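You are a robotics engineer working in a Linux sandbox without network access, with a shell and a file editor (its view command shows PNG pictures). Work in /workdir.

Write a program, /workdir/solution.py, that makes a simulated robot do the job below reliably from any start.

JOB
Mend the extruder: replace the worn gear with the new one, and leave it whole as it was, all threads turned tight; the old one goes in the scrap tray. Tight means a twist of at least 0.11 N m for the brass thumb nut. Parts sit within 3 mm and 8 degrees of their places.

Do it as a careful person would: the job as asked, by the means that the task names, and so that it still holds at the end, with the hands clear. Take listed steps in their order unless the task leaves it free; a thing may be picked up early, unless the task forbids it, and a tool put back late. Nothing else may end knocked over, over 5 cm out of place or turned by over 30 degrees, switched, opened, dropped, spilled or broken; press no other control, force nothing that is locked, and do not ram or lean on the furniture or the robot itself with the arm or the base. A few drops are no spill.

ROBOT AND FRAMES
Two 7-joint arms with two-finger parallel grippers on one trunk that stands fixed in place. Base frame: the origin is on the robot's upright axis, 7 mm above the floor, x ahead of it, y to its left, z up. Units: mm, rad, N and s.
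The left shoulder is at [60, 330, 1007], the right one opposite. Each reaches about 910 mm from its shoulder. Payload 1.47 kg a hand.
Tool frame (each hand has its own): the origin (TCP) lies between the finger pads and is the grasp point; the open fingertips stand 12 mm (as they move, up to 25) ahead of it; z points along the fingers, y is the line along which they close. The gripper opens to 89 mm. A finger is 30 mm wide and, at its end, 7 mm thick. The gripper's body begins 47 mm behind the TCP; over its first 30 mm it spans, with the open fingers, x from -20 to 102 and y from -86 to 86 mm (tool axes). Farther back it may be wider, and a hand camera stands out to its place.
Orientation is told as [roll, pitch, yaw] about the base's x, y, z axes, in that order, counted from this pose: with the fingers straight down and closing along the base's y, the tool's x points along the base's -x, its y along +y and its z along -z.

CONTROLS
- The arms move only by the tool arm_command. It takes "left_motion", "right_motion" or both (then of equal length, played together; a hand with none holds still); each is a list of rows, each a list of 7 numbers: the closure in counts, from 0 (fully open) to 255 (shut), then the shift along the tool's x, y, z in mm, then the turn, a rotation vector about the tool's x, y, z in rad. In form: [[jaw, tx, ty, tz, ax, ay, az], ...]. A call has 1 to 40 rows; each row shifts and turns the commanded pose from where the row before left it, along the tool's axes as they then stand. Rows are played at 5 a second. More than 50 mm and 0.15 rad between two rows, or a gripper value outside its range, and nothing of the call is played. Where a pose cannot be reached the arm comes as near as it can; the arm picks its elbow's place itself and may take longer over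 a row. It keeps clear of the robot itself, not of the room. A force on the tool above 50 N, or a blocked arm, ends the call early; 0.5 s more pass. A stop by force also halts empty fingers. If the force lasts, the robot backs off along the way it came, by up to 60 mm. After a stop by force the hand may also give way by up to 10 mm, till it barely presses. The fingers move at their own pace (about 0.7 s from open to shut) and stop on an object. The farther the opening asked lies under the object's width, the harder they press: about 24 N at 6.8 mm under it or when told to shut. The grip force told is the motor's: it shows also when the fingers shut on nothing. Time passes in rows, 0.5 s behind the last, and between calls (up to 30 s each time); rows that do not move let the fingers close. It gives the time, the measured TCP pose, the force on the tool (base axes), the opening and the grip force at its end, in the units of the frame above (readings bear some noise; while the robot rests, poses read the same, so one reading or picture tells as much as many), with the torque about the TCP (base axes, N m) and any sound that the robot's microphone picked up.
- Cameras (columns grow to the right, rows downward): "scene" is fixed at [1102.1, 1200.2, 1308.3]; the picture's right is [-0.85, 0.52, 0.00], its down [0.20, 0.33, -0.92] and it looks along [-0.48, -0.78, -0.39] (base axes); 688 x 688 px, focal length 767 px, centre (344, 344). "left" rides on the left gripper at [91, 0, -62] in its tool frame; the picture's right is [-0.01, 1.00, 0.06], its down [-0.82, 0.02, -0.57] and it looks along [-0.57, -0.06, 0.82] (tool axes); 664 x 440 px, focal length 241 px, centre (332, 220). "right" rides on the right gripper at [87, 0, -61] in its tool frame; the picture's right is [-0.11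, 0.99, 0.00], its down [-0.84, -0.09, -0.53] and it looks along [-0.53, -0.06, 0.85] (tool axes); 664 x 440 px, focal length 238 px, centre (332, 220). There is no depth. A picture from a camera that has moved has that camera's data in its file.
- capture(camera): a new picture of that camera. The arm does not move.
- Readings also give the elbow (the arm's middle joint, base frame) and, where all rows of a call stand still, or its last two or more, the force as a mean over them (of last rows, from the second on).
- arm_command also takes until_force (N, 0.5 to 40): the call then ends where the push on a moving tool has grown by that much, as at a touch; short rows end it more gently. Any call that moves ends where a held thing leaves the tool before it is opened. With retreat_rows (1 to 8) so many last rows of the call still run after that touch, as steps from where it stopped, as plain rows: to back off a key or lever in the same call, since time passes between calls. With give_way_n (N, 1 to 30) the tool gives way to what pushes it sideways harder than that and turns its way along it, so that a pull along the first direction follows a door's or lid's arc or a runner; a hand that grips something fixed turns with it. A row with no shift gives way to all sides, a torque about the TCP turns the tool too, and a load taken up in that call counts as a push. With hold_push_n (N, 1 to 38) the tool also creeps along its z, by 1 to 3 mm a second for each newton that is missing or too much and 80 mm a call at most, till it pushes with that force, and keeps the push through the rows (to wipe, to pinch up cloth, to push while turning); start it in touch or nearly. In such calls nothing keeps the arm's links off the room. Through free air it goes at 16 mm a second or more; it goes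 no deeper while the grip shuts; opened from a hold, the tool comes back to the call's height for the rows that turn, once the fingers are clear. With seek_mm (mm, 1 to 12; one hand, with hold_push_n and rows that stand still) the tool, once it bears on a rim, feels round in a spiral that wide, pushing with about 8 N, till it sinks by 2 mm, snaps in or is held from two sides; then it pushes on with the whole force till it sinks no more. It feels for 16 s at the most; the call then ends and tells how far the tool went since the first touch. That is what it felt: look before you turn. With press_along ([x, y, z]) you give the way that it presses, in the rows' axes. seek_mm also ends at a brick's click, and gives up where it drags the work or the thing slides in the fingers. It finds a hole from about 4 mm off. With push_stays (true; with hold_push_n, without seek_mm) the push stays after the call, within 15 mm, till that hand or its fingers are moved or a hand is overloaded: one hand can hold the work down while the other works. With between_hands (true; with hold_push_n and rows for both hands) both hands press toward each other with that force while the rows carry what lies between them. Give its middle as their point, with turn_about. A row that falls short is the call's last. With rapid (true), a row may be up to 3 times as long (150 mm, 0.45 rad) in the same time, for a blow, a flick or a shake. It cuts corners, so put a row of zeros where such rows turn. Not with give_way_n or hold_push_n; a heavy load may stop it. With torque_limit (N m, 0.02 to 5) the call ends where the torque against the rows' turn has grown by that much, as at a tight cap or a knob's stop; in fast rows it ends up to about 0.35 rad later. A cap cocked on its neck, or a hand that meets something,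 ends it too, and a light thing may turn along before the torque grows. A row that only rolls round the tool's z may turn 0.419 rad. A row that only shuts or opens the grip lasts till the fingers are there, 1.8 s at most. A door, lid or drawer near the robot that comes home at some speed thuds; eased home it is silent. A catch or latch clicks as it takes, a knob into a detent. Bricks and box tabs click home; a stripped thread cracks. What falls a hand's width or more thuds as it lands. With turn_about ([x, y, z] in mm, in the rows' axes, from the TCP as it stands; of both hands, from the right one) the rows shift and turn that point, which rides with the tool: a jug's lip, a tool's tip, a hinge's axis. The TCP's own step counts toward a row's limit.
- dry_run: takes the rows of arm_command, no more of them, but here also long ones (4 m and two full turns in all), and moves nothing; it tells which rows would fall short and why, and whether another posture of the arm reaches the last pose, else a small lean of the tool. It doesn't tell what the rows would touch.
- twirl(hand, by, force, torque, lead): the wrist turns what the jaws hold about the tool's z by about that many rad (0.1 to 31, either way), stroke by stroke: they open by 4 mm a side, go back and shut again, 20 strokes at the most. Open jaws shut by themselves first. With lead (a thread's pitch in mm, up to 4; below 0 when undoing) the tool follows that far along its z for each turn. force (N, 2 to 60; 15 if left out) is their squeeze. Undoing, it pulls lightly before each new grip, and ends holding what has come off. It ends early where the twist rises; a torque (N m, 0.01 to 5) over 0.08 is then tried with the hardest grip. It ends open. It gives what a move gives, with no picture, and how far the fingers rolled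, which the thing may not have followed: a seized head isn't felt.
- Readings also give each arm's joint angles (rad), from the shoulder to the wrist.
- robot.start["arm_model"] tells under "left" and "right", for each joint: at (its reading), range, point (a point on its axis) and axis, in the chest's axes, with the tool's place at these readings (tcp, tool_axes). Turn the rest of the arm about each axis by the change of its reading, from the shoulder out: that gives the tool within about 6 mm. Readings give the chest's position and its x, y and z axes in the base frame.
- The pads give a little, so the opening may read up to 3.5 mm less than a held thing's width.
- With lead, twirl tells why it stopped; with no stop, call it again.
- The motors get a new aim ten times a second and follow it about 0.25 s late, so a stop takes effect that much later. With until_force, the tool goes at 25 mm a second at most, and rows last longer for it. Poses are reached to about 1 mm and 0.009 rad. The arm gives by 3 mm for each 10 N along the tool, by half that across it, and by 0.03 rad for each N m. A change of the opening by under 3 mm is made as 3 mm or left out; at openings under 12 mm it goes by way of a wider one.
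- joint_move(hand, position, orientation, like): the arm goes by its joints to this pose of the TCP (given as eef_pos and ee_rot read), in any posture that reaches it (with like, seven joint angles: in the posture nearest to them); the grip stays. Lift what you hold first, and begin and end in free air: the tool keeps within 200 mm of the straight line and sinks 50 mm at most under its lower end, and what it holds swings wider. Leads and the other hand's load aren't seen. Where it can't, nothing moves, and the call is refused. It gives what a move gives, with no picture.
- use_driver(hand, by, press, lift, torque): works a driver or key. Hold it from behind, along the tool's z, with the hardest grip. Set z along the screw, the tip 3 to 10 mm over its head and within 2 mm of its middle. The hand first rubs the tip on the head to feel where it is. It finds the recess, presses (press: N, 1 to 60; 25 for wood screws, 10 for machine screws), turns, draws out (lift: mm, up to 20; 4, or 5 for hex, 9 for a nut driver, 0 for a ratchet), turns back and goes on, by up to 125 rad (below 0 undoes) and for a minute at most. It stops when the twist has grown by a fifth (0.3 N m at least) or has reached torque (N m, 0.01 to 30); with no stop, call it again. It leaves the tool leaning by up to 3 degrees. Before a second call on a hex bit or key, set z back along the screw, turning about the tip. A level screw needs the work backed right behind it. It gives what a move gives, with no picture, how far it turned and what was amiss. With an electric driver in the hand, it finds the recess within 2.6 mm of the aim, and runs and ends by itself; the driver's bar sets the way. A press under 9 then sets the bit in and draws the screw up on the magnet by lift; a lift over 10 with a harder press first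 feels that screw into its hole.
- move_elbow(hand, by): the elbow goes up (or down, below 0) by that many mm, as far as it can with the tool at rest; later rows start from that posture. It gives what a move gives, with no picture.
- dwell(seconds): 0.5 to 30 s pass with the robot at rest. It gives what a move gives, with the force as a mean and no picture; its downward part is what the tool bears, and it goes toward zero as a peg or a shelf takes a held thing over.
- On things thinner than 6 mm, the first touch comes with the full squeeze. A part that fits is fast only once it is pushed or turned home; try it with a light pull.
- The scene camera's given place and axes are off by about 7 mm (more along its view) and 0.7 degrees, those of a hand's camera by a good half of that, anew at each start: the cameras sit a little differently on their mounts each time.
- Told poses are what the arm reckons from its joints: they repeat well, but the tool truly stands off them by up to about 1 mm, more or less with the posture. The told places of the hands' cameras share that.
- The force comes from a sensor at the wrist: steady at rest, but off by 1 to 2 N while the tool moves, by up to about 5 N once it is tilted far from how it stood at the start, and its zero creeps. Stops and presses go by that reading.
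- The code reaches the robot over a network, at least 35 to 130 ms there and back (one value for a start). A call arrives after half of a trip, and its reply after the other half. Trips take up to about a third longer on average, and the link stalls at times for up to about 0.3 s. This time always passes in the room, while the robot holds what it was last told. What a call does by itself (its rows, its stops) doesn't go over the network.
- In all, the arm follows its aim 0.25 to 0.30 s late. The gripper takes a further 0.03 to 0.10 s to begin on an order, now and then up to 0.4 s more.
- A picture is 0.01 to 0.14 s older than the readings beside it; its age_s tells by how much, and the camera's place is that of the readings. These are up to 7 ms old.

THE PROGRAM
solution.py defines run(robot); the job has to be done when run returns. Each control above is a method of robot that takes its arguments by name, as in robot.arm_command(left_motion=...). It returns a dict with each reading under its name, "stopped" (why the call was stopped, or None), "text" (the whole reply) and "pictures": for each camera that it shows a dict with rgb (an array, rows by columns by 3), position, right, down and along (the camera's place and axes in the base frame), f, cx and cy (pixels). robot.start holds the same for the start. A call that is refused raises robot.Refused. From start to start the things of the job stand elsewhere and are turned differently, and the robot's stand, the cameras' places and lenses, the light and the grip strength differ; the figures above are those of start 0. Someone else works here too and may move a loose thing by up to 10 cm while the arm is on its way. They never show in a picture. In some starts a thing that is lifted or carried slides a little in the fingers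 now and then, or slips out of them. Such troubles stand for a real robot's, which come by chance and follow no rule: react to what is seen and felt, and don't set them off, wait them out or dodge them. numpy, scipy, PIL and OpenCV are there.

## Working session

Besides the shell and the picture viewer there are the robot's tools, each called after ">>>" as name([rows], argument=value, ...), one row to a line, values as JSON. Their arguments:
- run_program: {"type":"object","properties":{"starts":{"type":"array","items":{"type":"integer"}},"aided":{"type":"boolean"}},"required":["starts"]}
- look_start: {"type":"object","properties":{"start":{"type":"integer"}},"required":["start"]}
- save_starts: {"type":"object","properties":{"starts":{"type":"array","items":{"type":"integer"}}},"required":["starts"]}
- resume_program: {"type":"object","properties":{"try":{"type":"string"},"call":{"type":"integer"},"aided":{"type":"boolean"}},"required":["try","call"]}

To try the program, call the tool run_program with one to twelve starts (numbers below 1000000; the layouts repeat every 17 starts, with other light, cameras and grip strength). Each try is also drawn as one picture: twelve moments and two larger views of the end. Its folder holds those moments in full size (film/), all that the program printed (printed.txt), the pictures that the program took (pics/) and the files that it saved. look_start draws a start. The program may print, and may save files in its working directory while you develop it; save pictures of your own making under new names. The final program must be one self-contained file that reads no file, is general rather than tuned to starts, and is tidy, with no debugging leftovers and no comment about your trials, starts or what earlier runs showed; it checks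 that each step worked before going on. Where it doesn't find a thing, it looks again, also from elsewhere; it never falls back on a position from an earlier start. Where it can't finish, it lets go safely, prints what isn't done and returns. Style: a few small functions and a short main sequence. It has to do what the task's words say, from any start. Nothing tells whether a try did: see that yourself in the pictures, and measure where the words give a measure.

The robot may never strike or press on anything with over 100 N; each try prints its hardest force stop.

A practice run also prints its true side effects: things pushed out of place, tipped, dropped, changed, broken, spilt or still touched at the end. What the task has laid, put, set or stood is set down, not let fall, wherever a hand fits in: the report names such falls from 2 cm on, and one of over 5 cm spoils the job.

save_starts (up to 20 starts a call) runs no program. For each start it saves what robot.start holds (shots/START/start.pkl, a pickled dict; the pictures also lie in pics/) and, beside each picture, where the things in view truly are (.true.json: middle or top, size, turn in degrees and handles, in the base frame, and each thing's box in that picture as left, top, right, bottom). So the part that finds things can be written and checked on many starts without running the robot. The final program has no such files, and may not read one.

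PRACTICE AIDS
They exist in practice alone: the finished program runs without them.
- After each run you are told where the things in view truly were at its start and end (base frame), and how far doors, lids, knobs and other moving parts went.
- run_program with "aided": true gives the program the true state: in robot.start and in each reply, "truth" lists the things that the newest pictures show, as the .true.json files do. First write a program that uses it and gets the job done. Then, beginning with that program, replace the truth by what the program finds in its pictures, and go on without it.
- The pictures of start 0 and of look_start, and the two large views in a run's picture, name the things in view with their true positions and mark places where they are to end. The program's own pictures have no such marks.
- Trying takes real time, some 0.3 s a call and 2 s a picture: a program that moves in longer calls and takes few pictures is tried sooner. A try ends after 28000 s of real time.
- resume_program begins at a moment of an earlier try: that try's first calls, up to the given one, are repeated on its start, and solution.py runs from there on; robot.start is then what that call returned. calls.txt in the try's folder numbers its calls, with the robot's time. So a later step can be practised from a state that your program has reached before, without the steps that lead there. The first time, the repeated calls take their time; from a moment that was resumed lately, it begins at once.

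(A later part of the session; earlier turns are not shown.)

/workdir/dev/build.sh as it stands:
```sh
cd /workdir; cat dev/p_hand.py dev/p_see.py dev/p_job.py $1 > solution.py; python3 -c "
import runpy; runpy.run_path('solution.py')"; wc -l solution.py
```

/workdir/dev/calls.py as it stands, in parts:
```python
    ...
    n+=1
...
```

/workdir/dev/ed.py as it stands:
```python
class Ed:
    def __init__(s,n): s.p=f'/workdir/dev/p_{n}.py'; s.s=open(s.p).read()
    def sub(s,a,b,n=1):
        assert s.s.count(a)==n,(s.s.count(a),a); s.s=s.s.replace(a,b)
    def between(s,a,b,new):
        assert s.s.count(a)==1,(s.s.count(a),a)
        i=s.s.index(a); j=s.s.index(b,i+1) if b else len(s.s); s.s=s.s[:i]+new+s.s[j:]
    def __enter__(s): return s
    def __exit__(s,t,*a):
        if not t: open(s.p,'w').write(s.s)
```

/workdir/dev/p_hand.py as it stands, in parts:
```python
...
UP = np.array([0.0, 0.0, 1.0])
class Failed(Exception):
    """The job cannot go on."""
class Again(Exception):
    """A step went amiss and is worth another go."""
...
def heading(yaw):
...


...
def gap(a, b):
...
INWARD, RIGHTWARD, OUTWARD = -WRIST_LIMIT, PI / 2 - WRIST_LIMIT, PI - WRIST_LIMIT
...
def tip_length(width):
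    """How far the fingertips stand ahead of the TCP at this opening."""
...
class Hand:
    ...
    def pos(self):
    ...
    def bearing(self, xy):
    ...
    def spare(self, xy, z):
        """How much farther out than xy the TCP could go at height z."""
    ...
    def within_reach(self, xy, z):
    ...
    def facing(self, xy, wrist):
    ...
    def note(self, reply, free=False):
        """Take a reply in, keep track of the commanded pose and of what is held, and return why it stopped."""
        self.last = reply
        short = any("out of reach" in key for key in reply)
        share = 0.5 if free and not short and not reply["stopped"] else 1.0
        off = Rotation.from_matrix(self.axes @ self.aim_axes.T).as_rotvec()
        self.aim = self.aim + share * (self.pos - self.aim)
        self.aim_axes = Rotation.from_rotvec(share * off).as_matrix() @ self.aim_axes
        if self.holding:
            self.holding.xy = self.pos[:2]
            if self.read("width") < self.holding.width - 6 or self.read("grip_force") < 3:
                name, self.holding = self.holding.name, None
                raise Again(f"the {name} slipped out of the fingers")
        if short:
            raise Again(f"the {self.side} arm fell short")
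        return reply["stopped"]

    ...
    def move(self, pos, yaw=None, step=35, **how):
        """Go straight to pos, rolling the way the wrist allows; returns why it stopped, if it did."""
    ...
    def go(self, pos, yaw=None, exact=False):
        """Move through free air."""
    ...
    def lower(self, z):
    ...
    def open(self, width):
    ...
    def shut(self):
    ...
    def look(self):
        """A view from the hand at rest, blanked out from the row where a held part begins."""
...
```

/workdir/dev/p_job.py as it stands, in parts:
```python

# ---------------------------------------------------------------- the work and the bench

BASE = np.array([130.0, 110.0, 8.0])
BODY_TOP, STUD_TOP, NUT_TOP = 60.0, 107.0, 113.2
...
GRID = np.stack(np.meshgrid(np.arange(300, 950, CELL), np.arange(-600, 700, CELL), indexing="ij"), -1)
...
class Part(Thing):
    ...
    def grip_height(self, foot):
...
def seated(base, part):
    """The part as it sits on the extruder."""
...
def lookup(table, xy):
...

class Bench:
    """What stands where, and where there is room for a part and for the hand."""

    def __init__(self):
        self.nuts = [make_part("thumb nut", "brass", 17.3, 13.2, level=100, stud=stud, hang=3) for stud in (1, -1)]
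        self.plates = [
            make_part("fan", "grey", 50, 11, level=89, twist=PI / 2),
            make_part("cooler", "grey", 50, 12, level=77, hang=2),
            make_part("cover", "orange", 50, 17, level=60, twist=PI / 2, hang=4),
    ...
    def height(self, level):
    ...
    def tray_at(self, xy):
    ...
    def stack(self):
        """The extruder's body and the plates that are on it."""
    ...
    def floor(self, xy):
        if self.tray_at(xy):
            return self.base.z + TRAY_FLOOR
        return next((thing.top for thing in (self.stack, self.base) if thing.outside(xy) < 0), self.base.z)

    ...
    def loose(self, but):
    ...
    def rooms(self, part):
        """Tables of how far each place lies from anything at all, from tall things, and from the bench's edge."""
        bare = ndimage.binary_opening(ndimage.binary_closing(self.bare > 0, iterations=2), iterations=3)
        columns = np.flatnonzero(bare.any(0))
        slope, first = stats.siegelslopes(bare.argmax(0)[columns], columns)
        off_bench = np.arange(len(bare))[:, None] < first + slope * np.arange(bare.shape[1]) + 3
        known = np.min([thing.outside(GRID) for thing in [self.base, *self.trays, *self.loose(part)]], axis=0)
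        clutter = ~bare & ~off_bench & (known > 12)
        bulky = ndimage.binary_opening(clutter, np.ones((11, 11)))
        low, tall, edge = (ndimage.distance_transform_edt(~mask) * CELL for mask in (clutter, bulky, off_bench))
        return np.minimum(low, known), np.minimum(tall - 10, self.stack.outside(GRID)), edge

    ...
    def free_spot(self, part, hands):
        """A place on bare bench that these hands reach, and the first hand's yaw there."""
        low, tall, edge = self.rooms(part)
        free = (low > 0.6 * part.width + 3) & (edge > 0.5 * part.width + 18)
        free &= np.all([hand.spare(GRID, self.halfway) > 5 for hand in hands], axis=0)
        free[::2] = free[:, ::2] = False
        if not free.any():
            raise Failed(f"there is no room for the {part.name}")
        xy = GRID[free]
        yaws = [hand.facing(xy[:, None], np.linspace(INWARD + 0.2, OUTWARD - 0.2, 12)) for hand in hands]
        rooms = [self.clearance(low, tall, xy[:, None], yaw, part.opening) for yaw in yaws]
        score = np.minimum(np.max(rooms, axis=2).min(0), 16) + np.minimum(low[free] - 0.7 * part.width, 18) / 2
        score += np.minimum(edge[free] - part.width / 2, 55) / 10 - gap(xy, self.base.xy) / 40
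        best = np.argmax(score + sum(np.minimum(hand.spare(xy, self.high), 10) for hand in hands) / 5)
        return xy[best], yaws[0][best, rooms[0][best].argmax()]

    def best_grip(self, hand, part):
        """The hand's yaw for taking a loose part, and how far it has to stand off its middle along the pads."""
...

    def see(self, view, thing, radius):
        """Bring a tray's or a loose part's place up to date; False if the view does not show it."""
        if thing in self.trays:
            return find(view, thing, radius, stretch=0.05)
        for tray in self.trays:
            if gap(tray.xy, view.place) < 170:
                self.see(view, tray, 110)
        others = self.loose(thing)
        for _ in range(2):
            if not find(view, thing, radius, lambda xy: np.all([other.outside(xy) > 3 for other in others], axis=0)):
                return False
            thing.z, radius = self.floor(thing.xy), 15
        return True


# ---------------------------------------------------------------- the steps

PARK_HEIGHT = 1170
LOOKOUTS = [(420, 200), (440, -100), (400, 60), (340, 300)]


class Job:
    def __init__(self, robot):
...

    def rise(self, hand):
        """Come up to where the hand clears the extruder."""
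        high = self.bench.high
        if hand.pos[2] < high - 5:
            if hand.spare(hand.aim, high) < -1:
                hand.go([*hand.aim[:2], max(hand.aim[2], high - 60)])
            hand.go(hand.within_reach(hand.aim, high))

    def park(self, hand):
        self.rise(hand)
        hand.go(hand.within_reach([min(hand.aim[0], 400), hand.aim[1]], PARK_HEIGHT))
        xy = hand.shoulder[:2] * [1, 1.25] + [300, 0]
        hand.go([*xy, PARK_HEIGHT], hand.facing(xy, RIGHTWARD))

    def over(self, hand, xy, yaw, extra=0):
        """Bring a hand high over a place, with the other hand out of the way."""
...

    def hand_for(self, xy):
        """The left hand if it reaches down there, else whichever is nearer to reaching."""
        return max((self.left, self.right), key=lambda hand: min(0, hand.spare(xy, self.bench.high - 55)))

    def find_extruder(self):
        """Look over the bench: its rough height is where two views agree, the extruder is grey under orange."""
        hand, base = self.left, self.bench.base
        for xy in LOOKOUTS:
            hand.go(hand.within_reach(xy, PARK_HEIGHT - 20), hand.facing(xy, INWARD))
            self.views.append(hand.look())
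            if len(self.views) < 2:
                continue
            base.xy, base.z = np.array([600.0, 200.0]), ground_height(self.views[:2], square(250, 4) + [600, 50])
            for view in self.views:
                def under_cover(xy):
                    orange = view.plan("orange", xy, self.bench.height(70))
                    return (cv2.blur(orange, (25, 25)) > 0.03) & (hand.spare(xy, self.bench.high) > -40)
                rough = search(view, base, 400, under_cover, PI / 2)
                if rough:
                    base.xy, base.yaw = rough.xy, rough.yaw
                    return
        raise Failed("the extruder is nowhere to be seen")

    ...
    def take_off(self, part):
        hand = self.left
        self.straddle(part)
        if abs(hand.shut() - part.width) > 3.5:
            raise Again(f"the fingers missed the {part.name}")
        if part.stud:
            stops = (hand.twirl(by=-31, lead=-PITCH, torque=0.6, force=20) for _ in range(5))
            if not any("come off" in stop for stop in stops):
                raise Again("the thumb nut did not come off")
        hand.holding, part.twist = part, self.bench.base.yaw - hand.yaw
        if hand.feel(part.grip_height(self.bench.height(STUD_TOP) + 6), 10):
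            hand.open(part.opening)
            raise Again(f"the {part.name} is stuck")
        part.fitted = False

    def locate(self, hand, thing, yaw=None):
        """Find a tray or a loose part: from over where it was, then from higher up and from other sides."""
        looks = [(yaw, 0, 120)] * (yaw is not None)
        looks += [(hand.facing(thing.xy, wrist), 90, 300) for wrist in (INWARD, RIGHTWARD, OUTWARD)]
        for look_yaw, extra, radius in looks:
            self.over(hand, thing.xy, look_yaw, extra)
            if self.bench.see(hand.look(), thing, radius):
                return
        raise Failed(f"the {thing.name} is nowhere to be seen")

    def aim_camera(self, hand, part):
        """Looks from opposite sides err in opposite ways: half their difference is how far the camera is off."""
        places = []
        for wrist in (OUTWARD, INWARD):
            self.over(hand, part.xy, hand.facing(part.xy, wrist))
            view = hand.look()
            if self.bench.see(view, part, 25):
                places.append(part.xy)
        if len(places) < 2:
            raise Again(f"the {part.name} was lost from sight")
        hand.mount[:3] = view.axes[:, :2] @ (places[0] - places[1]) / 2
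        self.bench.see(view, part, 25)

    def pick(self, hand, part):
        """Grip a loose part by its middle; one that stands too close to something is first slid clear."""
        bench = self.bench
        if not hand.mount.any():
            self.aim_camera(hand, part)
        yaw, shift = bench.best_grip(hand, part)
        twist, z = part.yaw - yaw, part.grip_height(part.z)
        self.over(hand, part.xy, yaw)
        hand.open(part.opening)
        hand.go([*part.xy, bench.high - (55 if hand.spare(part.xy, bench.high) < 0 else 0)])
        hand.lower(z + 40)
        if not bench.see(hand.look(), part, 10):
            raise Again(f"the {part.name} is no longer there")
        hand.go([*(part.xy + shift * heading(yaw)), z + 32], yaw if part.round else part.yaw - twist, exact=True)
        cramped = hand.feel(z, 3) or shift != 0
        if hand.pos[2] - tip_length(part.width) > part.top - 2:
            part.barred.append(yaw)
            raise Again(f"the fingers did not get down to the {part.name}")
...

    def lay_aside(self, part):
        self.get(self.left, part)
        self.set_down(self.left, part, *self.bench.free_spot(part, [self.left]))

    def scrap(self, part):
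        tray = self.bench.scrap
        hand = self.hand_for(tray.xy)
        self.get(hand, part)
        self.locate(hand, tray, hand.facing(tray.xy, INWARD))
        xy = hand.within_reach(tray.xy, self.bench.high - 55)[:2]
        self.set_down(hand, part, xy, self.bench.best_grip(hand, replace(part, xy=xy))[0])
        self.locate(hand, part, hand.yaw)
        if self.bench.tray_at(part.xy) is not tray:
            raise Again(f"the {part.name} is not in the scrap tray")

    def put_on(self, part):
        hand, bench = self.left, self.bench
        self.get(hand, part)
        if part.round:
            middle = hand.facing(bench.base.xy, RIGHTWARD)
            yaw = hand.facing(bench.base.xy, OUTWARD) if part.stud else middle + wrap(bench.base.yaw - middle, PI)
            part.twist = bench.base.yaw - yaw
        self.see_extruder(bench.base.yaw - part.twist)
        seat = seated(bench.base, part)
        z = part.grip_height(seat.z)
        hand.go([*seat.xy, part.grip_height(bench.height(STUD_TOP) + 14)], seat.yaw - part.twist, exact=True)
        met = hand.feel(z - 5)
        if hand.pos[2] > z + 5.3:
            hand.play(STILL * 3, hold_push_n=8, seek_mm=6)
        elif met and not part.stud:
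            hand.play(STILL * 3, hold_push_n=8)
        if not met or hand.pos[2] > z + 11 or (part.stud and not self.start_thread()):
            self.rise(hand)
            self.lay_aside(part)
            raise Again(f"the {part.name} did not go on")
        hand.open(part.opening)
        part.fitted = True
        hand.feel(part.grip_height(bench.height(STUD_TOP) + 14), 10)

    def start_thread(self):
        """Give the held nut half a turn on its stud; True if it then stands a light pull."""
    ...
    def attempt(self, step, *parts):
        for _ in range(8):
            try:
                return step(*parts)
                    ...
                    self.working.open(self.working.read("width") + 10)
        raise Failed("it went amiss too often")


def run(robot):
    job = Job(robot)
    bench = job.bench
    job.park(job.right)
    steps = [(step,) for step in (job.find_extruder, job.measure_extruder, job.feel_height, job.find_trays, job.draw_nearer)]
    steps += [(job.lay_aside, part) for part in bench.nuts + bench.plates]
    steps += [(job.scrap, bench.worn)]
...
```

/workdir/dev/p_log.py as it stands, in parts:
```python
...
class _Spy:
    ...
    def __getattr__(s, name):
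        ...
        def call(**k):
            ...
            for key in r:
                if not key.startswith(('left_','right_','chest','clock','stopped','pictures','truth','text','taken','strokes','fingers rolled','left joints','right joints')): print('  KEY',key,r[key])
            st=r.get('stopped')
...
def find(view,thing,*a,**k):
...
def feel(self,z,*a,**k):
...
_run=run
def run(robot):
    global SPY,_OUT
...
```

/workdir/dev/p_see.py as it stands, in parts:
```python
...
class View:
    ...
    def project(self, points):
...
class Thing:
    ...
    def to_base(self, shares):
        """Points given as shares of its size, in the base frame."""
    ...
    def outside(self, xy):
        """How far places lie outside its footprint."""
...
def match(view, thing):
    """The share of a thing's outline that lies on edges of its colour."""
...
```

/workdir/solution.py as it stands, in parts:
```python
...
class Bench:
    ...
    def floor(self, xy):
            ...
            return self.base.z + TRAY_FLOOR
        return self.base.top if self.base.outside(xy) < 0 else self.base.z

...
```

View /workdir/out/a.png

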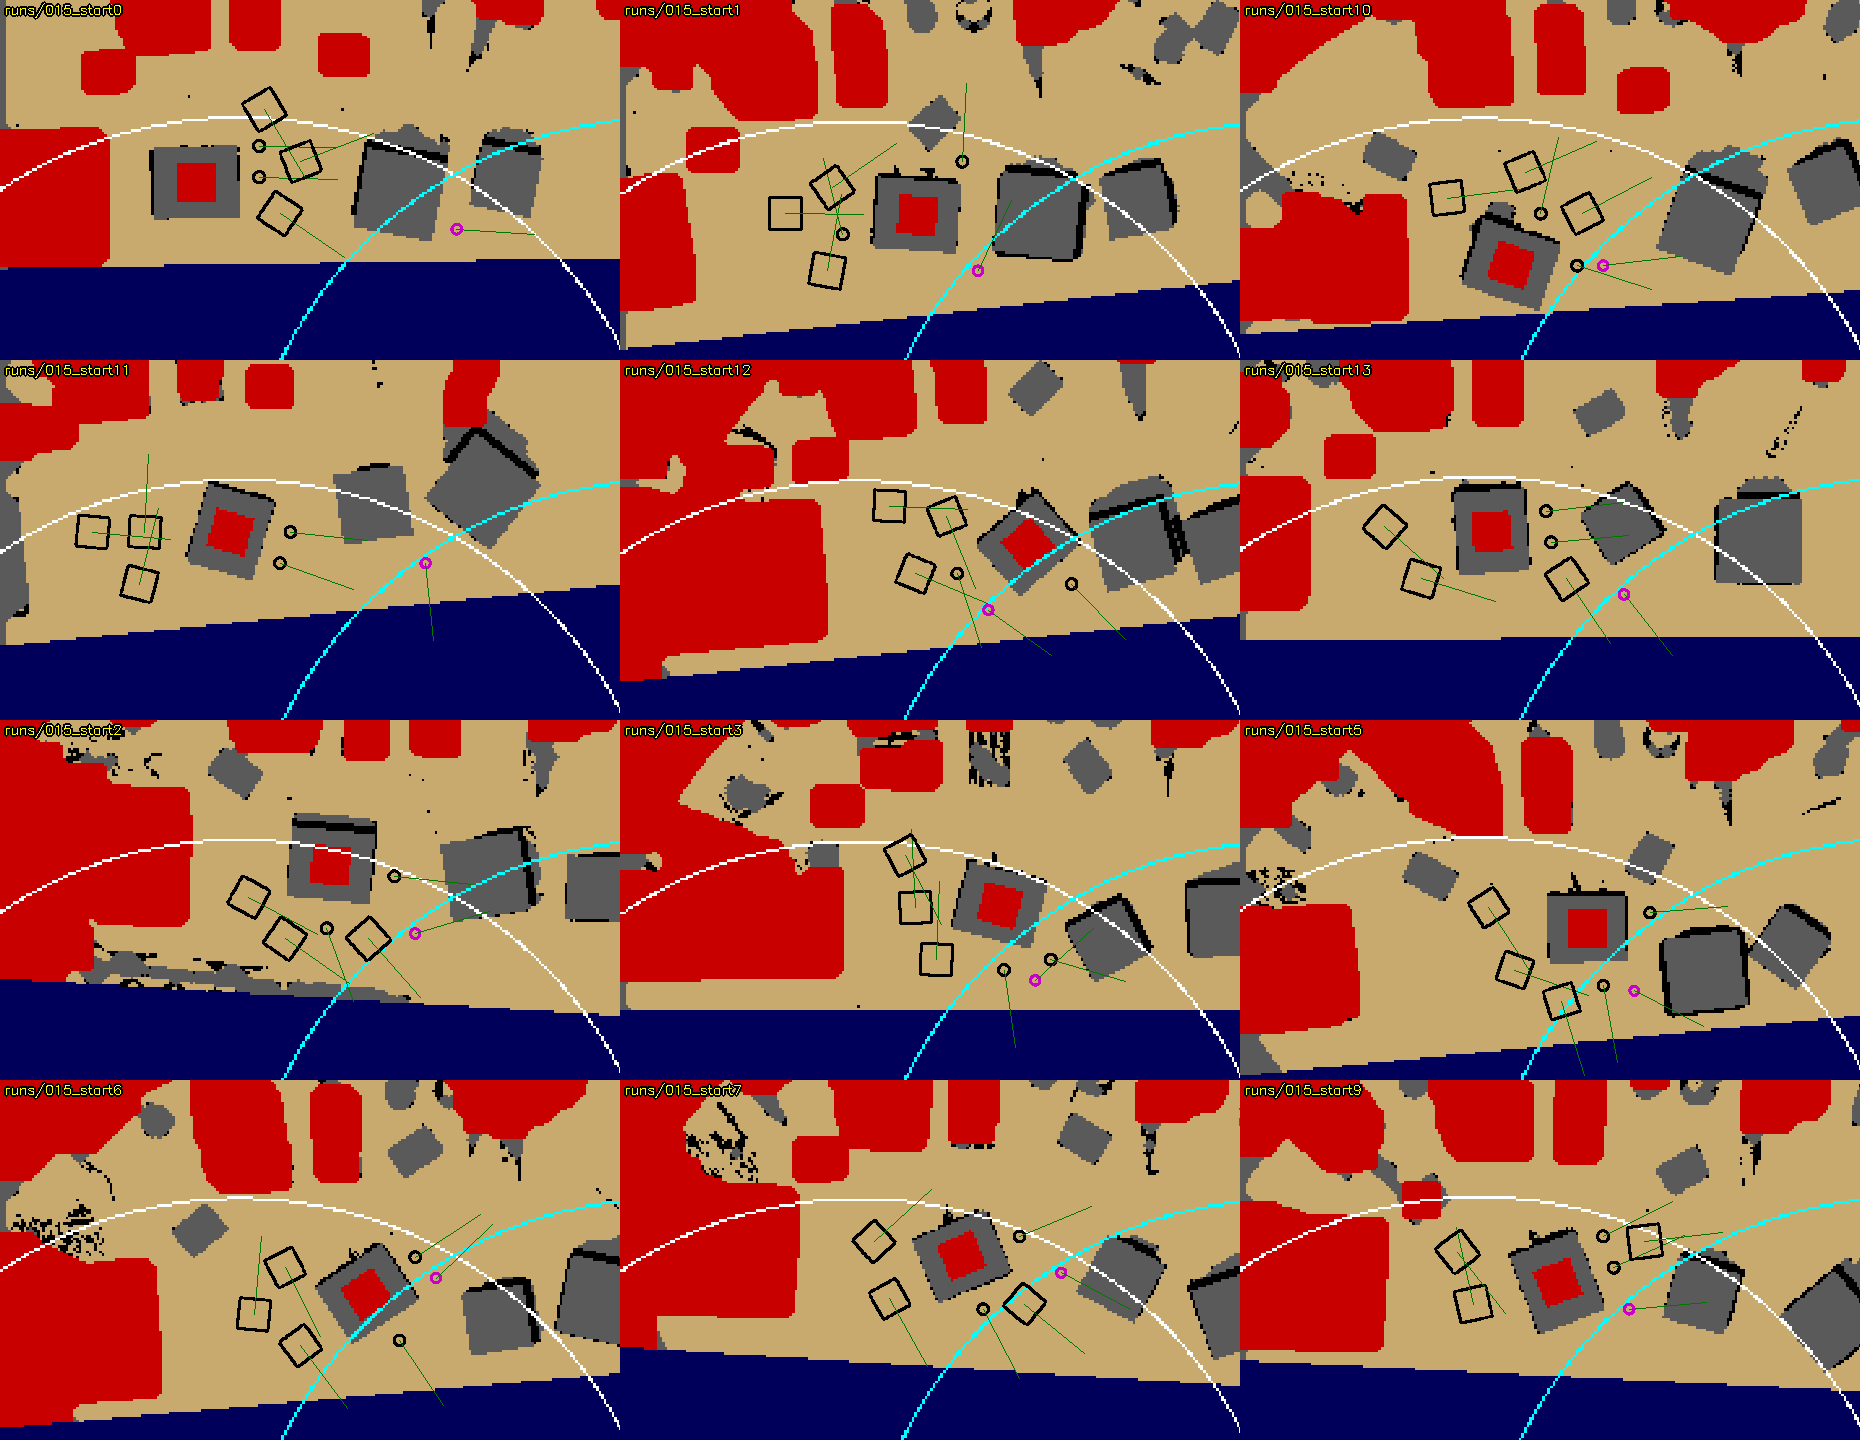

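```bash
cd /workdir; python3 - <<'E'
import sys; sys.path.insert(0,'dev')
from ed import Ed
with Ed('job') as e:
    e.sub('''score = np.minimum(np.max(rooms, axis=2).min(0), 16) + np.minimum(low[free] - 0.7 * part.width, 18) / 2
        score += np.minimum(edge[free] - part.width / 2, 55) / 10 - gap(xy, self.base.xy) / 40
        best = np.argmax(score + sum(np.minimum(hand.spare(xy, self.high), 10) for hand in hands) / 5)
''','''score = np.minimum(np.max(rooms, axis=2).min(0), 16 if part.stud else 22) - gap(xy, self.base.xy) / 40
        score += np.minimum(low[free] - 0.7 * part.width, 18) / 2 + np.minimum(edge[free] - part.width / 2, 55) / 10
        best = np.argmax(score + sum(np.minimum(hand.spare(xy, self.high), 10) for hand in hands) / 5)
''')
    e.sub('''class Bench:''','''def nearest(things, xy):
    return np.min([thing.outside(xy) for thing in things], axis=0, initial=999)


class Bench:''')
    e.sub('known = np.min([thing.outside(GRID) for thing in [self.base, *self.trays, *self.loose(part)]], axis=0)','known = nearest([self.base, *self.trays, *self.loose(part)], GRID)')
    e.sub('''        return next((thing.top for thing in (self.stack, self.base) if thing.outside(xy) < 0), self.base.z)''','''        return self.base.top if self.base.outside(xy) < 0 else self.base.z''')
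    e.between('    def see(self, view','\n\n# ------','''    def see(self, view, thing, radius):
        """Bring a tray's or a loose part's place up to date; False if the view does not show it."""
        if thing in self.trays:
            return find(view, thing, radius, stretch=0.05)
        others = self.loose(thing) + [seated(self.base, nut) for nut in self.nuts if nut.fitted]

        def allowed(xy):
            ground = (lookup(self.bare, xy) > 0) | (nearest([self.base, *self.trays], xy) < 15)
            return ground & (nearest(others, xy) > 3)

        low, found = replace(thing, z=self.floor(thing.xy)), []
        if find(view, low, radius, allowed):
            low.z = self.floor(low.xy)
            found += [low] * find(view, low, 15, allowed)
        if gap(thing.xy, self.base.xy) < 60:
            perched = [replace(thing, z=z) for z in (self.stack.top, self.height(STUD_TOP))]
            found += [one for one in perched if find(view, one, 50, allowed) and self.stack.outside(one.xy) < 0]
        if found:
            best = max(found, key=lambda one: match(view, one))
            thing.xy, thing.z, thing.yaw = best.xy, best.z, best.yaw
        return bool(found)
''')
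    e.between('    def rise(self','    def park(self','''    def rise(self, hand):
        """Come up to where the hand clears the extruder."""
        high = self.bench.high
        if hand.pos[2] < high - 5:
            if hand.spare(hand.aim, high) < -1:
                hand.go([*hand.aim[:2], max(hand.aim[2], self.bench.halfway - 5)])
            hand.go(hand.within_reach(hand.aim, high))

''')
    e.between('    def hand_for(self','    def find_extruder','''    def straight_over(self, hand, xy, yaw):
        """The same, but lower if that is what it takes to get right over the place."""
        self.over(hand, xy, yaw)
        if hand.spare(xy, self.bench.high) < 0:
            hand.go([*xy, self.bench.halfway])

    def hand_for(self, xy):
        """The left hand if it reaches down there, else whichever is nearer to reaching."""
        return max((self.left, self.right), key=lambda hand: min(0, hand.spare(xy, self.bench.halfway)))

''')
    e.sub('''        hand.holding, part.twist = part, self.bench.base.yaw - hand.yaw
        if hand.feel(part.grip_height(self.bench.height(STUD_TOP) + 6), 10):
            hand.open(part.opening)
            raise Again(f"the {part.name} is stuck")
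        part.fitted = False
''','''        part.yaw = self.bench.base.yaw
        hand.holding, part.twist, part.fitted = part, part.yaw - hand.yaw, False
        if hand.feel(part.grip_height(self.bench.height(STUD_TOP) + 6), 10):
            hand.open(part.opening)
            raise Again(f"the {part.name} is stuck")
''')
    e.between('    def locate(self','    def lay_aside','''    def locate(self, hand, thing, yaw=None):
        """Find a tray or a loose part: from over where it was, then from higher up and from other sides."""
        looks = [(yaw, 0, 120)] * (yaw is not None)
        looks += [(hand.facing(thing.xy, wrist), 60, 220) for wrist in (INWARD, RIGHTWARD, OUTWARD)]
        for look_yaw, extra, radius in looks:
            self.over(hand, thing.xy, look_yaw, extra)
            view = hand.look()
            for tray in self.bench.trays:
                if tray is not thing and gap(tray.xy, thing.xy) < 110:
                    self.bench.see(view, tray, 110)
            if self.bench.see(view, thing, radius):
                return
        raise Failed(f"the {thing.name} is nowhere to be seen")

    def aim_camera(self, hand, part):
        """Work out where a hand's camera truly sits from three looks at the same part."""
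        sightings = []
        for wrist, back in ((OUTWARD, 0), (INWARD, 0), (INWARD, 100)):
            self.over(hand, part.xy - back * heading(hand.bearing(part.xy)), hand.facing(part.xy, wrist))
            view = hand.look()
            if self.bench.see(view, part, 25):
                sightings.append((view, view.project(part.to_base(UP))))

        def errors(numbers):
            hand.mount[:3] = numbers[2:]
            return np.hstack([view.project([*numbers[:2], part.top]) - at for view, at in sightings] + [hand.mount / 20])

        result = least_squares(errors, [*part.xy, 0, 0, 0])
        if len(sightings) < 2 or result.cost > 3:
            hand.mount[:] = 0
            raise Again(f"the looks at the {part.name} do not agree")
        part.xy = result.x[:2]

    def pick(self, hand, part):
        """Grip a loose part by its middle; one that stands too close to something is first slid clear."""
        bench = self.bench
        if not hand.mount.any():
            self.aim_camera(hand, part)
        yaw, shift = bench.best_grip(hand, part)
        twist, z = part.yaw - yaw, part.grip_height(part.z)
        self.straight_over(hand, part.xy, yaw)
        hand.open(part.opening)
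        hand.lower(min(z + 40, bench.high))
        if not bench.see(hand.look(), part, 10):
            raise Again(f"the {part.name} is no longer there")
        yaw = yaw if part.round else part.yaw - twist
        hand.go([*(part.xy + shift * heading(yaw)), hand.aim[2] - 6], yaw, exact=True)
        cramped = hand.feel(z, 3) or shift != 0
        if hand.pos[2] - tip_length(part.width) > part.top - 2:
            part.barred.append(yaw)
            raise Again(f"the fingers did not get down to the {part.name}")
        if abs(hand.shut() - part.width) > 3.5:
            raise Again(f"the fingers missed the {part.name}")
        hand.holding, part.twist, part.barred = part, twist, []
        if cramped:
            tray = bench.tray_at(part.xy)
            hand.go(hand.aim + 3 * UP)
            xy = tray.xy if tray else hand.aim[:2] + 20 * np.sign(shift) * heading(yaw)
            hand.move([*xy, hand.aim[2]], step=4, until_force=4)
            hand.feel(z, 3)
            hand.open(part.opening)
            raise Again(f"the {part.name} had to be slid clear")

    def set_down(self, hand, part, xy, yaw):
        floor = self.bench.floor(xy)
        self.straight_over(hand, xy, yaw)
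        hand.feel(part.grip_height(floor) - 6, 3)
        if hand.pos[2] > part.grip_height(floor) + 12:
            self.bench.bare[gap(GRID, xy) < 25] = 0
            raise Again(f"the place for the {part.name} is not free")
        part.z, part.yaw = floor, hand.yaw + part.twist
        hand.open(part.opening)
        self.rise(hand)

    def get(self, hand, part):
        """End with the part in this hand; what only the other hand reaches is passed on by way of the bench."""
        bench = self.bench
        if not part.fitted and not self.working.holding:
            taker = hand if hand.spare(part.xy, bench.halfway) > 0 else self.hand_for(part.xy)
            taker = self.left if bench.base.outside(part.xy) < 0 else taker
            self.rise(taker)
            taker.open(70)
            self.locate(taker, part, bench.best_grip(taker, part)[0])
            seat = seated(bench.base, part)
            part.fitted = gap(part.xy, seat.xy) < 7 and abs(part.z - seat.z) < 10
            if taker.spare(part.xy, bench.halfway) < 0:
                raise Again(f"the {part.name} is out of the {taker.side} hand's reach")
            if not part.fitted:
                self.pick(taker, part)
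        if part.fitted:
            self.take_off(part)
        if self.working is not hand:
            self.set_down(self.working, part, *bench.free_spot(part, [self.working, hand]))
            self.get(hand, part)

''')
    e.sub('xy = hand.within_reach(tray.xy, self.bench.high - 55)[:2]','xy = hand.within_reach(tray.xy, self.bench.halfway)[:2]')
    e.sub('if not met or hand.pos[2] > z + 11 or (part.stud and not self.start_thread()):','if not met or not z - 4 < hand.pos[2] < z + 11 or (part.stud and not self.start_thread()):')
    e.sub('''        raise Failed("it went amiss too often")
''','''        raise Failed("it went amiss too often")

    def stand_clear(self):
        """Set down what is still held and take the hand out of the way."""
        hand = self.working
        if hand.holding:
            self.set_down(hand, hand.holding, *self.bench.free_spot(hand.holding, [hand]))
        self.park(hand)
''')
    e.between('def run(robot):',None,'''def carry_out(job, robot, steps):
    for done, step in enumerate(steps):
        try:
            job.attempt(*step)
        except (Failed, robot.Refused) as trouble:
            left = [" ".join([step.__name__, *(part.name for part in parts)]) for step, *parts in steps[done:]]
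            print(f"Stopped: {trouble}. Not done: {', '.join(left).replace('_', ' ')}.")
            return


def run(robot):
    job = Job(robot)
    bench = job.bench
    steps = [(job.find_extruder,), (job.measure_extruder,), (job.feel_height,), (job.find_trays,), (job.draw_nearer,)]
    steps += [(job.lay_aside, part) for part in bench.nuts + bench.plates]
    steps += [(job.scrap, bench.worn)]
    steps += [(job.put_on, part) for part in [bench.new, *bench.plates[::-1], *bench.nuts]]
    steps += [(job.tighten, nut) for nut in bench.nuts]
    carry_out(job, robot, steps)
    carry_out(job, robot, [(job.stand_clear,)])
''')
    e.sub('''        hand, base = self.left, self.bench.base
        for xy in LOOKOUTS:''','''        hand, base = self.left, self.bench.base
        self.park(self.right)
        for xy in LOOKOUTS:''')
with Ed('hand') as e:
    e.sub('''            self.holding.xy = self.pos[:2]
''','''            self.holding.xy, self.holding.yaw = self.pos[:2], self.yaw + self.holding.twist
''')
with Ed('log') as e:
    e.sub("'left joints','right joints')","'left joints','right joints','head pan')")
E
sh dev/build.sh dev/p_log.py; python3 dev/maps.py 015; grep -h -A12 "> tighten" runs/015_start7/trace.txt | cut -c1-150 | head -30;  grep -h "touch_nut:thumb nut " runs/015_*/trace.txt | tr '\n' ' '; grep -h -B3 "< start_thread" runs/015_start{7,10,11}/trace.txt | cut -c1-100
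```

```text
1003 solution.py
runs/015_start0 [16, 17, 26, 22, 20, 24]
runs/015_start1 [16, 16, 21, 31, 24, 21]
runs/015_start10 [16, 17, 28, 22, 25, 25]
runs/015_start11 [16, 17, 24, 32, 38, 30]
runs/015_start12 [18, 17, 24, 28, 24, 27]
runs/015_start13 [16, 18, 25, 22, 24, 30]
runs/015_start2 [16, 20, 26, 25, 28, 23]
runs/015_start3 [17, 16, 23, 22, 12, 22]
runs/015_start5 [17, 20, 23, 22, 26, 24]
runs/015_start6 [17, 16, 22, 28, 24, 24]
runs/015_start7 [16, 16, 25, 23, 27, 22]
runs/015_start9 [16, 19, 24, 27, 21, 23]
[326] > tighten:thumb nut
[331]    find extruder True [633.2 173. ] w 122.7 m 0.77 err [ 2.2 -0. ] dz -0.6 yaw -0.2 tilt 0
[331]    find thumb nut True [656.2 163.9] w 16.3 m 0.95 err [ 1.2 -0.1] dz 0.3 yaw 0.0 tilt 0
[336]   twirl 19.2 [655.7, 163.5, 988.5]
[337]   STOP the twist at the wrist rose to the torque asked for
[337]   twirl 9.7 [656.3, 163.4, 986.6]
[337] > touch_nut:thumb nut
[341]    met 25.1 short of aim
[341] < touch_nut:thumb nut 0.09
[341] > tighten:thumb nut
[346]    find extruder True [634.  173.1] w 122.7 m 0.77 err [2.  0.1] dz -0.6 yaw -0.5 tilt 0
[346]    find thumb nut True [610.3 182. ] w 16.3 m 0.99 err [1.3 0. ] dz 0.3 yaw 0.0 tilt 0
[352]   twirl 19.02 [608.9, 181.7, 989.7]
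[353]   STOP the twist at the wrist rose to the torque asked for
[353]   twirl 9.88 [609.1, 181.5, 988.5]
[353] > touch_nut:thumb nut
[357]    met 25.1 short of aim
[357] < touch_nut:thumb nut 0.09
[27] < touch_nut:thumb nut -0.74 [24] < touch_nut:thumb nut -0.32 [24] < touch_nut:thumb nut -0.58 [382] < touch_nut:thumb nut -1.61 [397] < touch_nut:thumb nut -1.51 [26] < touch_nut:thumb nut -0.19 [388] < touch_nut:thumb nut -0.4 [402] < touch_nut:thumb nut -0.4 [25] < touch_nut:thumb nut 3.53 [26] < touch_nut:thumb nut 3.75 [414] < touch_nut:thumb nut -0.98 [428] < touch_nut:thumb nut -1.08 [25] < touch_nut:thumb nut -4.59 [26] < touch_nut:thumb nut -2.36 [24] < touch_nut:thumb nut -0.99 [411] < touch_nut:thumb nut 0.16 [425] < touch_nut:thumb nut 0.16 [25] < touch_nut:thumb nut -0.08 [513] < touch_nut:thumb nut -0.51 [529] < touch_nut:thumb nut -0.31 [24] < touch_nut:thumb nut -1.67 [341] < touch_nut:thumb nut 0.09 [357] < touch_nut:thumb nut 0.09 [25] < touch_nut:thumb nut -3.14 [292]    met 9.5 short of aim
[292] > start_thread
[294]    met -7.9 short of aim
[295] < start_thread True
--
[321]   STOP stopped in row 3 (left hand): it sank and bears again, or is held from two sides; the c
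[321] > start_thread
[323]    met -8.0 short of aim
[324] < start_thread True
--
[334]    met 9.6 short of aim
[334] > start_thread
[336]    met -8.0 short of aim
[337] < start_thread True
--
[361]    met 10.2 short of aim
[361] > start_thread
[363]    met -7.6 short of aim
[364] < start_thread True
--
[337]    find extruder True [641.1 342.6] w 124.6 m 0.69 err [-0.9  0.6] dz -0.3 yaw -0.5 tilt 0
[341]    met 9.0 short of aim
[341] > start_thread
[344] < start_thread True
--
[366]    find extruder True [639.8 344.5] w 124.6 m 0.68 err [-1.2  0.5] dz -0.3 yaw -0.1 tilt 0
[369]    met 9.5 short of aim
[369] > start_thread
[372] < start_thread True
```

```bash
cd /workdir; python3 dev/calls.py 015_start11 341 346 | cut -c1-250;  python3 dev/calls.py 015_start7 292 297 | cut -c1-250; python3 dev/calls.py 015_start7 319 325 | cut -c1-250; python3 dev/calls.py 015_start7 334 341 | cut -c1-250
```

```text
341 arm_command {'left_motion': '6x[255.0, -0.0, 0.0, 4.36, -0.0, -0.0, 0.0]', 'until_force': 4.0} 830.6 [664.7, 354.6, 994.5] w 16.4 g 27.6 F [0.4, 0.6, 0.1] stopped in row 6 (left hand): the force on the tool changed by as much
342 arm_command {'left_motion': '10x[255.0, 0.0, 0.0, 0.0, 0.0, 0.0, 0.3]', 'hold_push_n': 4} 833.2 [664.5, 354.6, 994.0] w 16.4 g 27.9 F [2.7, 0.6, 3.6] 
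343 arm_command {'left_motion': '2x[255.0, -0.02, -0.04, -4.0, -0.01, 0.0, -0.0]', 'until_force': 8} 834.2 [663.5, 356.2, 993.9] w 16.0 g 28.0 F [2.9, 1.7, -5.9] 
344 arm_command {'left_motion': '1x[255.0, -0.02, -0.95, 3.45, 0.0, -0.01, -0.0]'} 835.0 [663.4, 356.3, 993.8] w 16.0 g 28.0 F [-1.8, 3.3, -1.7] 
345 arm_command {'left_motion': '1x[175.0, 0.0, 0.0, 0.0, 0.0, 0.0, 0.0]'} 836.0 [664.5, 354.0, 995.5] w 27.2 g 0.1 F [0.6, 0.9, -0.5] 
346 arm_command {'left_motion': '4x[175.0, -0.0, 0.01, -4.09, 0.0, 0.0, 0.0]', 'until_force': 10} 837.4 [664.0, 354.2, 1012.1] w 27.2 g 0.1 F [0.3, 0.9, -0.4] 
292 arm_command {'left_motion': '6x[255.0, -0.0, 0.0, 4.34, -0.0, -0.0, 0.0]', 'until_force': 4.0} 719.5 [654.6, 162.5, 992.2] w 16.4 g 27.8 F [0.5, 0.0, 0.2] stopped in row 6 (left hand): the force on the tool changed by as much
293 arm_command {'left_motion': '10x[255.0, 0.0, 0.0, 0.0, 0.0, 0.0, 0.3]', 'hold_push_n': 4} 722.1 [653.9, 162.7, 991.4] w 16.4 g 28.1 F [-6.0, 1.0, 3.0] 
294 arm_command {'left_motion': '2x[255.0, 0.04, 0.01, -4.0, 0.0, -0.01, -0.0]', 'until_force': 8} 723.5 [655.2, 163.5, 991.5] w 16.4 g 28.2 F [-1.7, 2.7, -1.6] stopped in row 2 (left hand): the force on the tool changed by as much
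295 arm_command {'left_motion': '1x[255.0, 1.47, -0.42, -0.4, 0.0, 0.0, 0.0]'} 724.3 [655.0, 163.6, 991.5] w 16.4 g 28.0 F [2.2, 2.2, -3.3] 
296 arm_command {'left_motion': '1x[175.0, 0.0, 0.0, 0.0, 0.0, 0.0, 0.0]'} 725.8 [655.1, 163.6, 991.5] w 28.4 g 0.0 F [0.3, -0.3, -0.6] 
297 arm_command {'left_motion': '4x[175.0, -0.02, 0.0, -4.18, 0.0, 0.0, 0.0]', 'until_force': 10} 727.3 [654.0, 162.4, 1008.4] w 28.4 g 0.2 F [-0.2, 0.0, -0.3] 
319 arm_command {'left_motion': '1x[255.0, 0.67, 0.2, -0.55, 0.0, -0.0, 0.0]'} 755.8 [609.6, 182.1, 1009.4] w 16.0 g 27.8 F [0.4, 0.1, 0.0] 
320 arm_command {'left_motion': '6x[255.0, 0.01, -0.0, 4.36, 0.0, 0.0, 0.0]', 'until_force': 4.0} 757.5 [610.0, 181.8, 994.1] w 16.0 g 28.0 F [-0.2, 0.2, 0.0] stopped in row 5 (left hand): the force on the tool changed by as much
321 arm_command {'left_motion': '3x[255.0, 0.0, 0.0, 0.0, 0.0, 0.0, 0.0]', 'hold_push_n': 8, 'seek_mm': 6} 765.1 [608.8, 182.0, 990.5] w 16.0 g 28.2 F [-0.2, 0.3, 0.1] stopped in row 3 (left hand): it sank and bears again, or is held from
322 arm_command {'left_motion': '10x[255.0, 0.0, 0.0, 0.0, 0.0, 0.0, 0.3]', 'hold_push_n': 4} 767.7 [608.1, 182.0, 989.8] w 16.0 g 28.0 F [-2.8, 0.4, 3.3] 
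323 arm_command {'left_motion': '2x[255.0, 0.01, 0.02, -4.0, 0.0, -0.0, -0.0]', 'until_force': 8} 769.1 [608.3, 182.1, 989.8] w 16.0 g 27.7 F [-2.0, 0.5, -3.1] stopped in row 2 (left hand): the force on the tool changed by as much
324 arm_command {'left_motion': '1x[255.0, 0.22, -0.04, -0.5, 0.0, -0.01, -0.0]'} 769.9 [608.2, 182.2, 989.8] w 16.0 g 28.4 F [-4.4, 1.0, -2.9] 
325 arm_command {'left_motion': '1x[175.0, 0.0, 0.0, 0.0, 0.0, 0.0, 0.0]'} 771.8 [608.2, 182.2, 989.9] w 28.0 g 0.0 F [0.3, -0.1, -0.4] 
334 arm_command {'left_motion': '1x[175.0, -0.18, -0.37, 0.8, -0.0, -0.0, -0.0]'} 785.4 [655.7, 163.6, 1007.7] w 28.0 g 0.0 F [0.3, -0.1, -0.2] 
335 arm_command {'left_motion': '4x[175.0, 0.01, 0.0, 4.19, -0.0, 0.0, -0.0]', 'until_force': 6} 786.8 [655.8, 164.3, 991.4] w 28.0 g 0.1 F [0.3, -0.1, -0.7] 
336 twirl {'hand': 'left', 'by': 31, 'lead': 0.7, 'torque': 0.16} 848.3 [655.7, 163.5, 988.5] w 25.2 g 0.0 F [0.5, -0.4, -0.8] 
337 twirl {'hand': 'left', 'by': 31, 'lead': 0.7, 'torque': 0.16} 901.9 [656.3, 163.4, 986.6] w 25.2 g 0.0 F [0.1, 0.1, -0.3] the twist at the wrist rose to the torque asked for
338 arm_command {'left_motion': '1x[181.0, -0.28, -0.28, -31.6, -0.01, 0.01, -0.0]'} 902.9 [656.3, 163.7, 1019.1] w 25.2 g 0.0 F [-0.1, -0.2, -0.1] 
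339 arm_command {'left_motion': '1x[255.0, 0.0, 0.0, 0.0, 0.0, 0.0, 0.0]'} 903.9 [656.1, 163.4, 1017.9] w 0.0 g 21.2 F [0.5, -0.4, -0.5] 
340 arm_command {'left_motion': '1x[255.0, 0.75, -0.42, 4.69, 0.0, -0.0, -0.0]'} 904.8 [657.1, 164.0, 1013.9] w 0.0 g 21.4 F [0.3, -0.2, -0.5] 
341 arm_command {'left_motion': '10x[255.0, 0.0, 0.01, 4.23, -0.0, 0.0, -0.0]', 'until_force': 3} 906.6 [657.5, 163.9, 996.3] w 0.0 g 21.7 F [0.4, -0.6, -0.4] stopped in row 6 (left hand): the force on the tool changed by as much
```

```bash
cd /workdir; cp solution.py dev/sol_016.py; python3 -m pyflakes solution.py 2>&1 | head
```

```text
python3.13: No module named pyflakes
```

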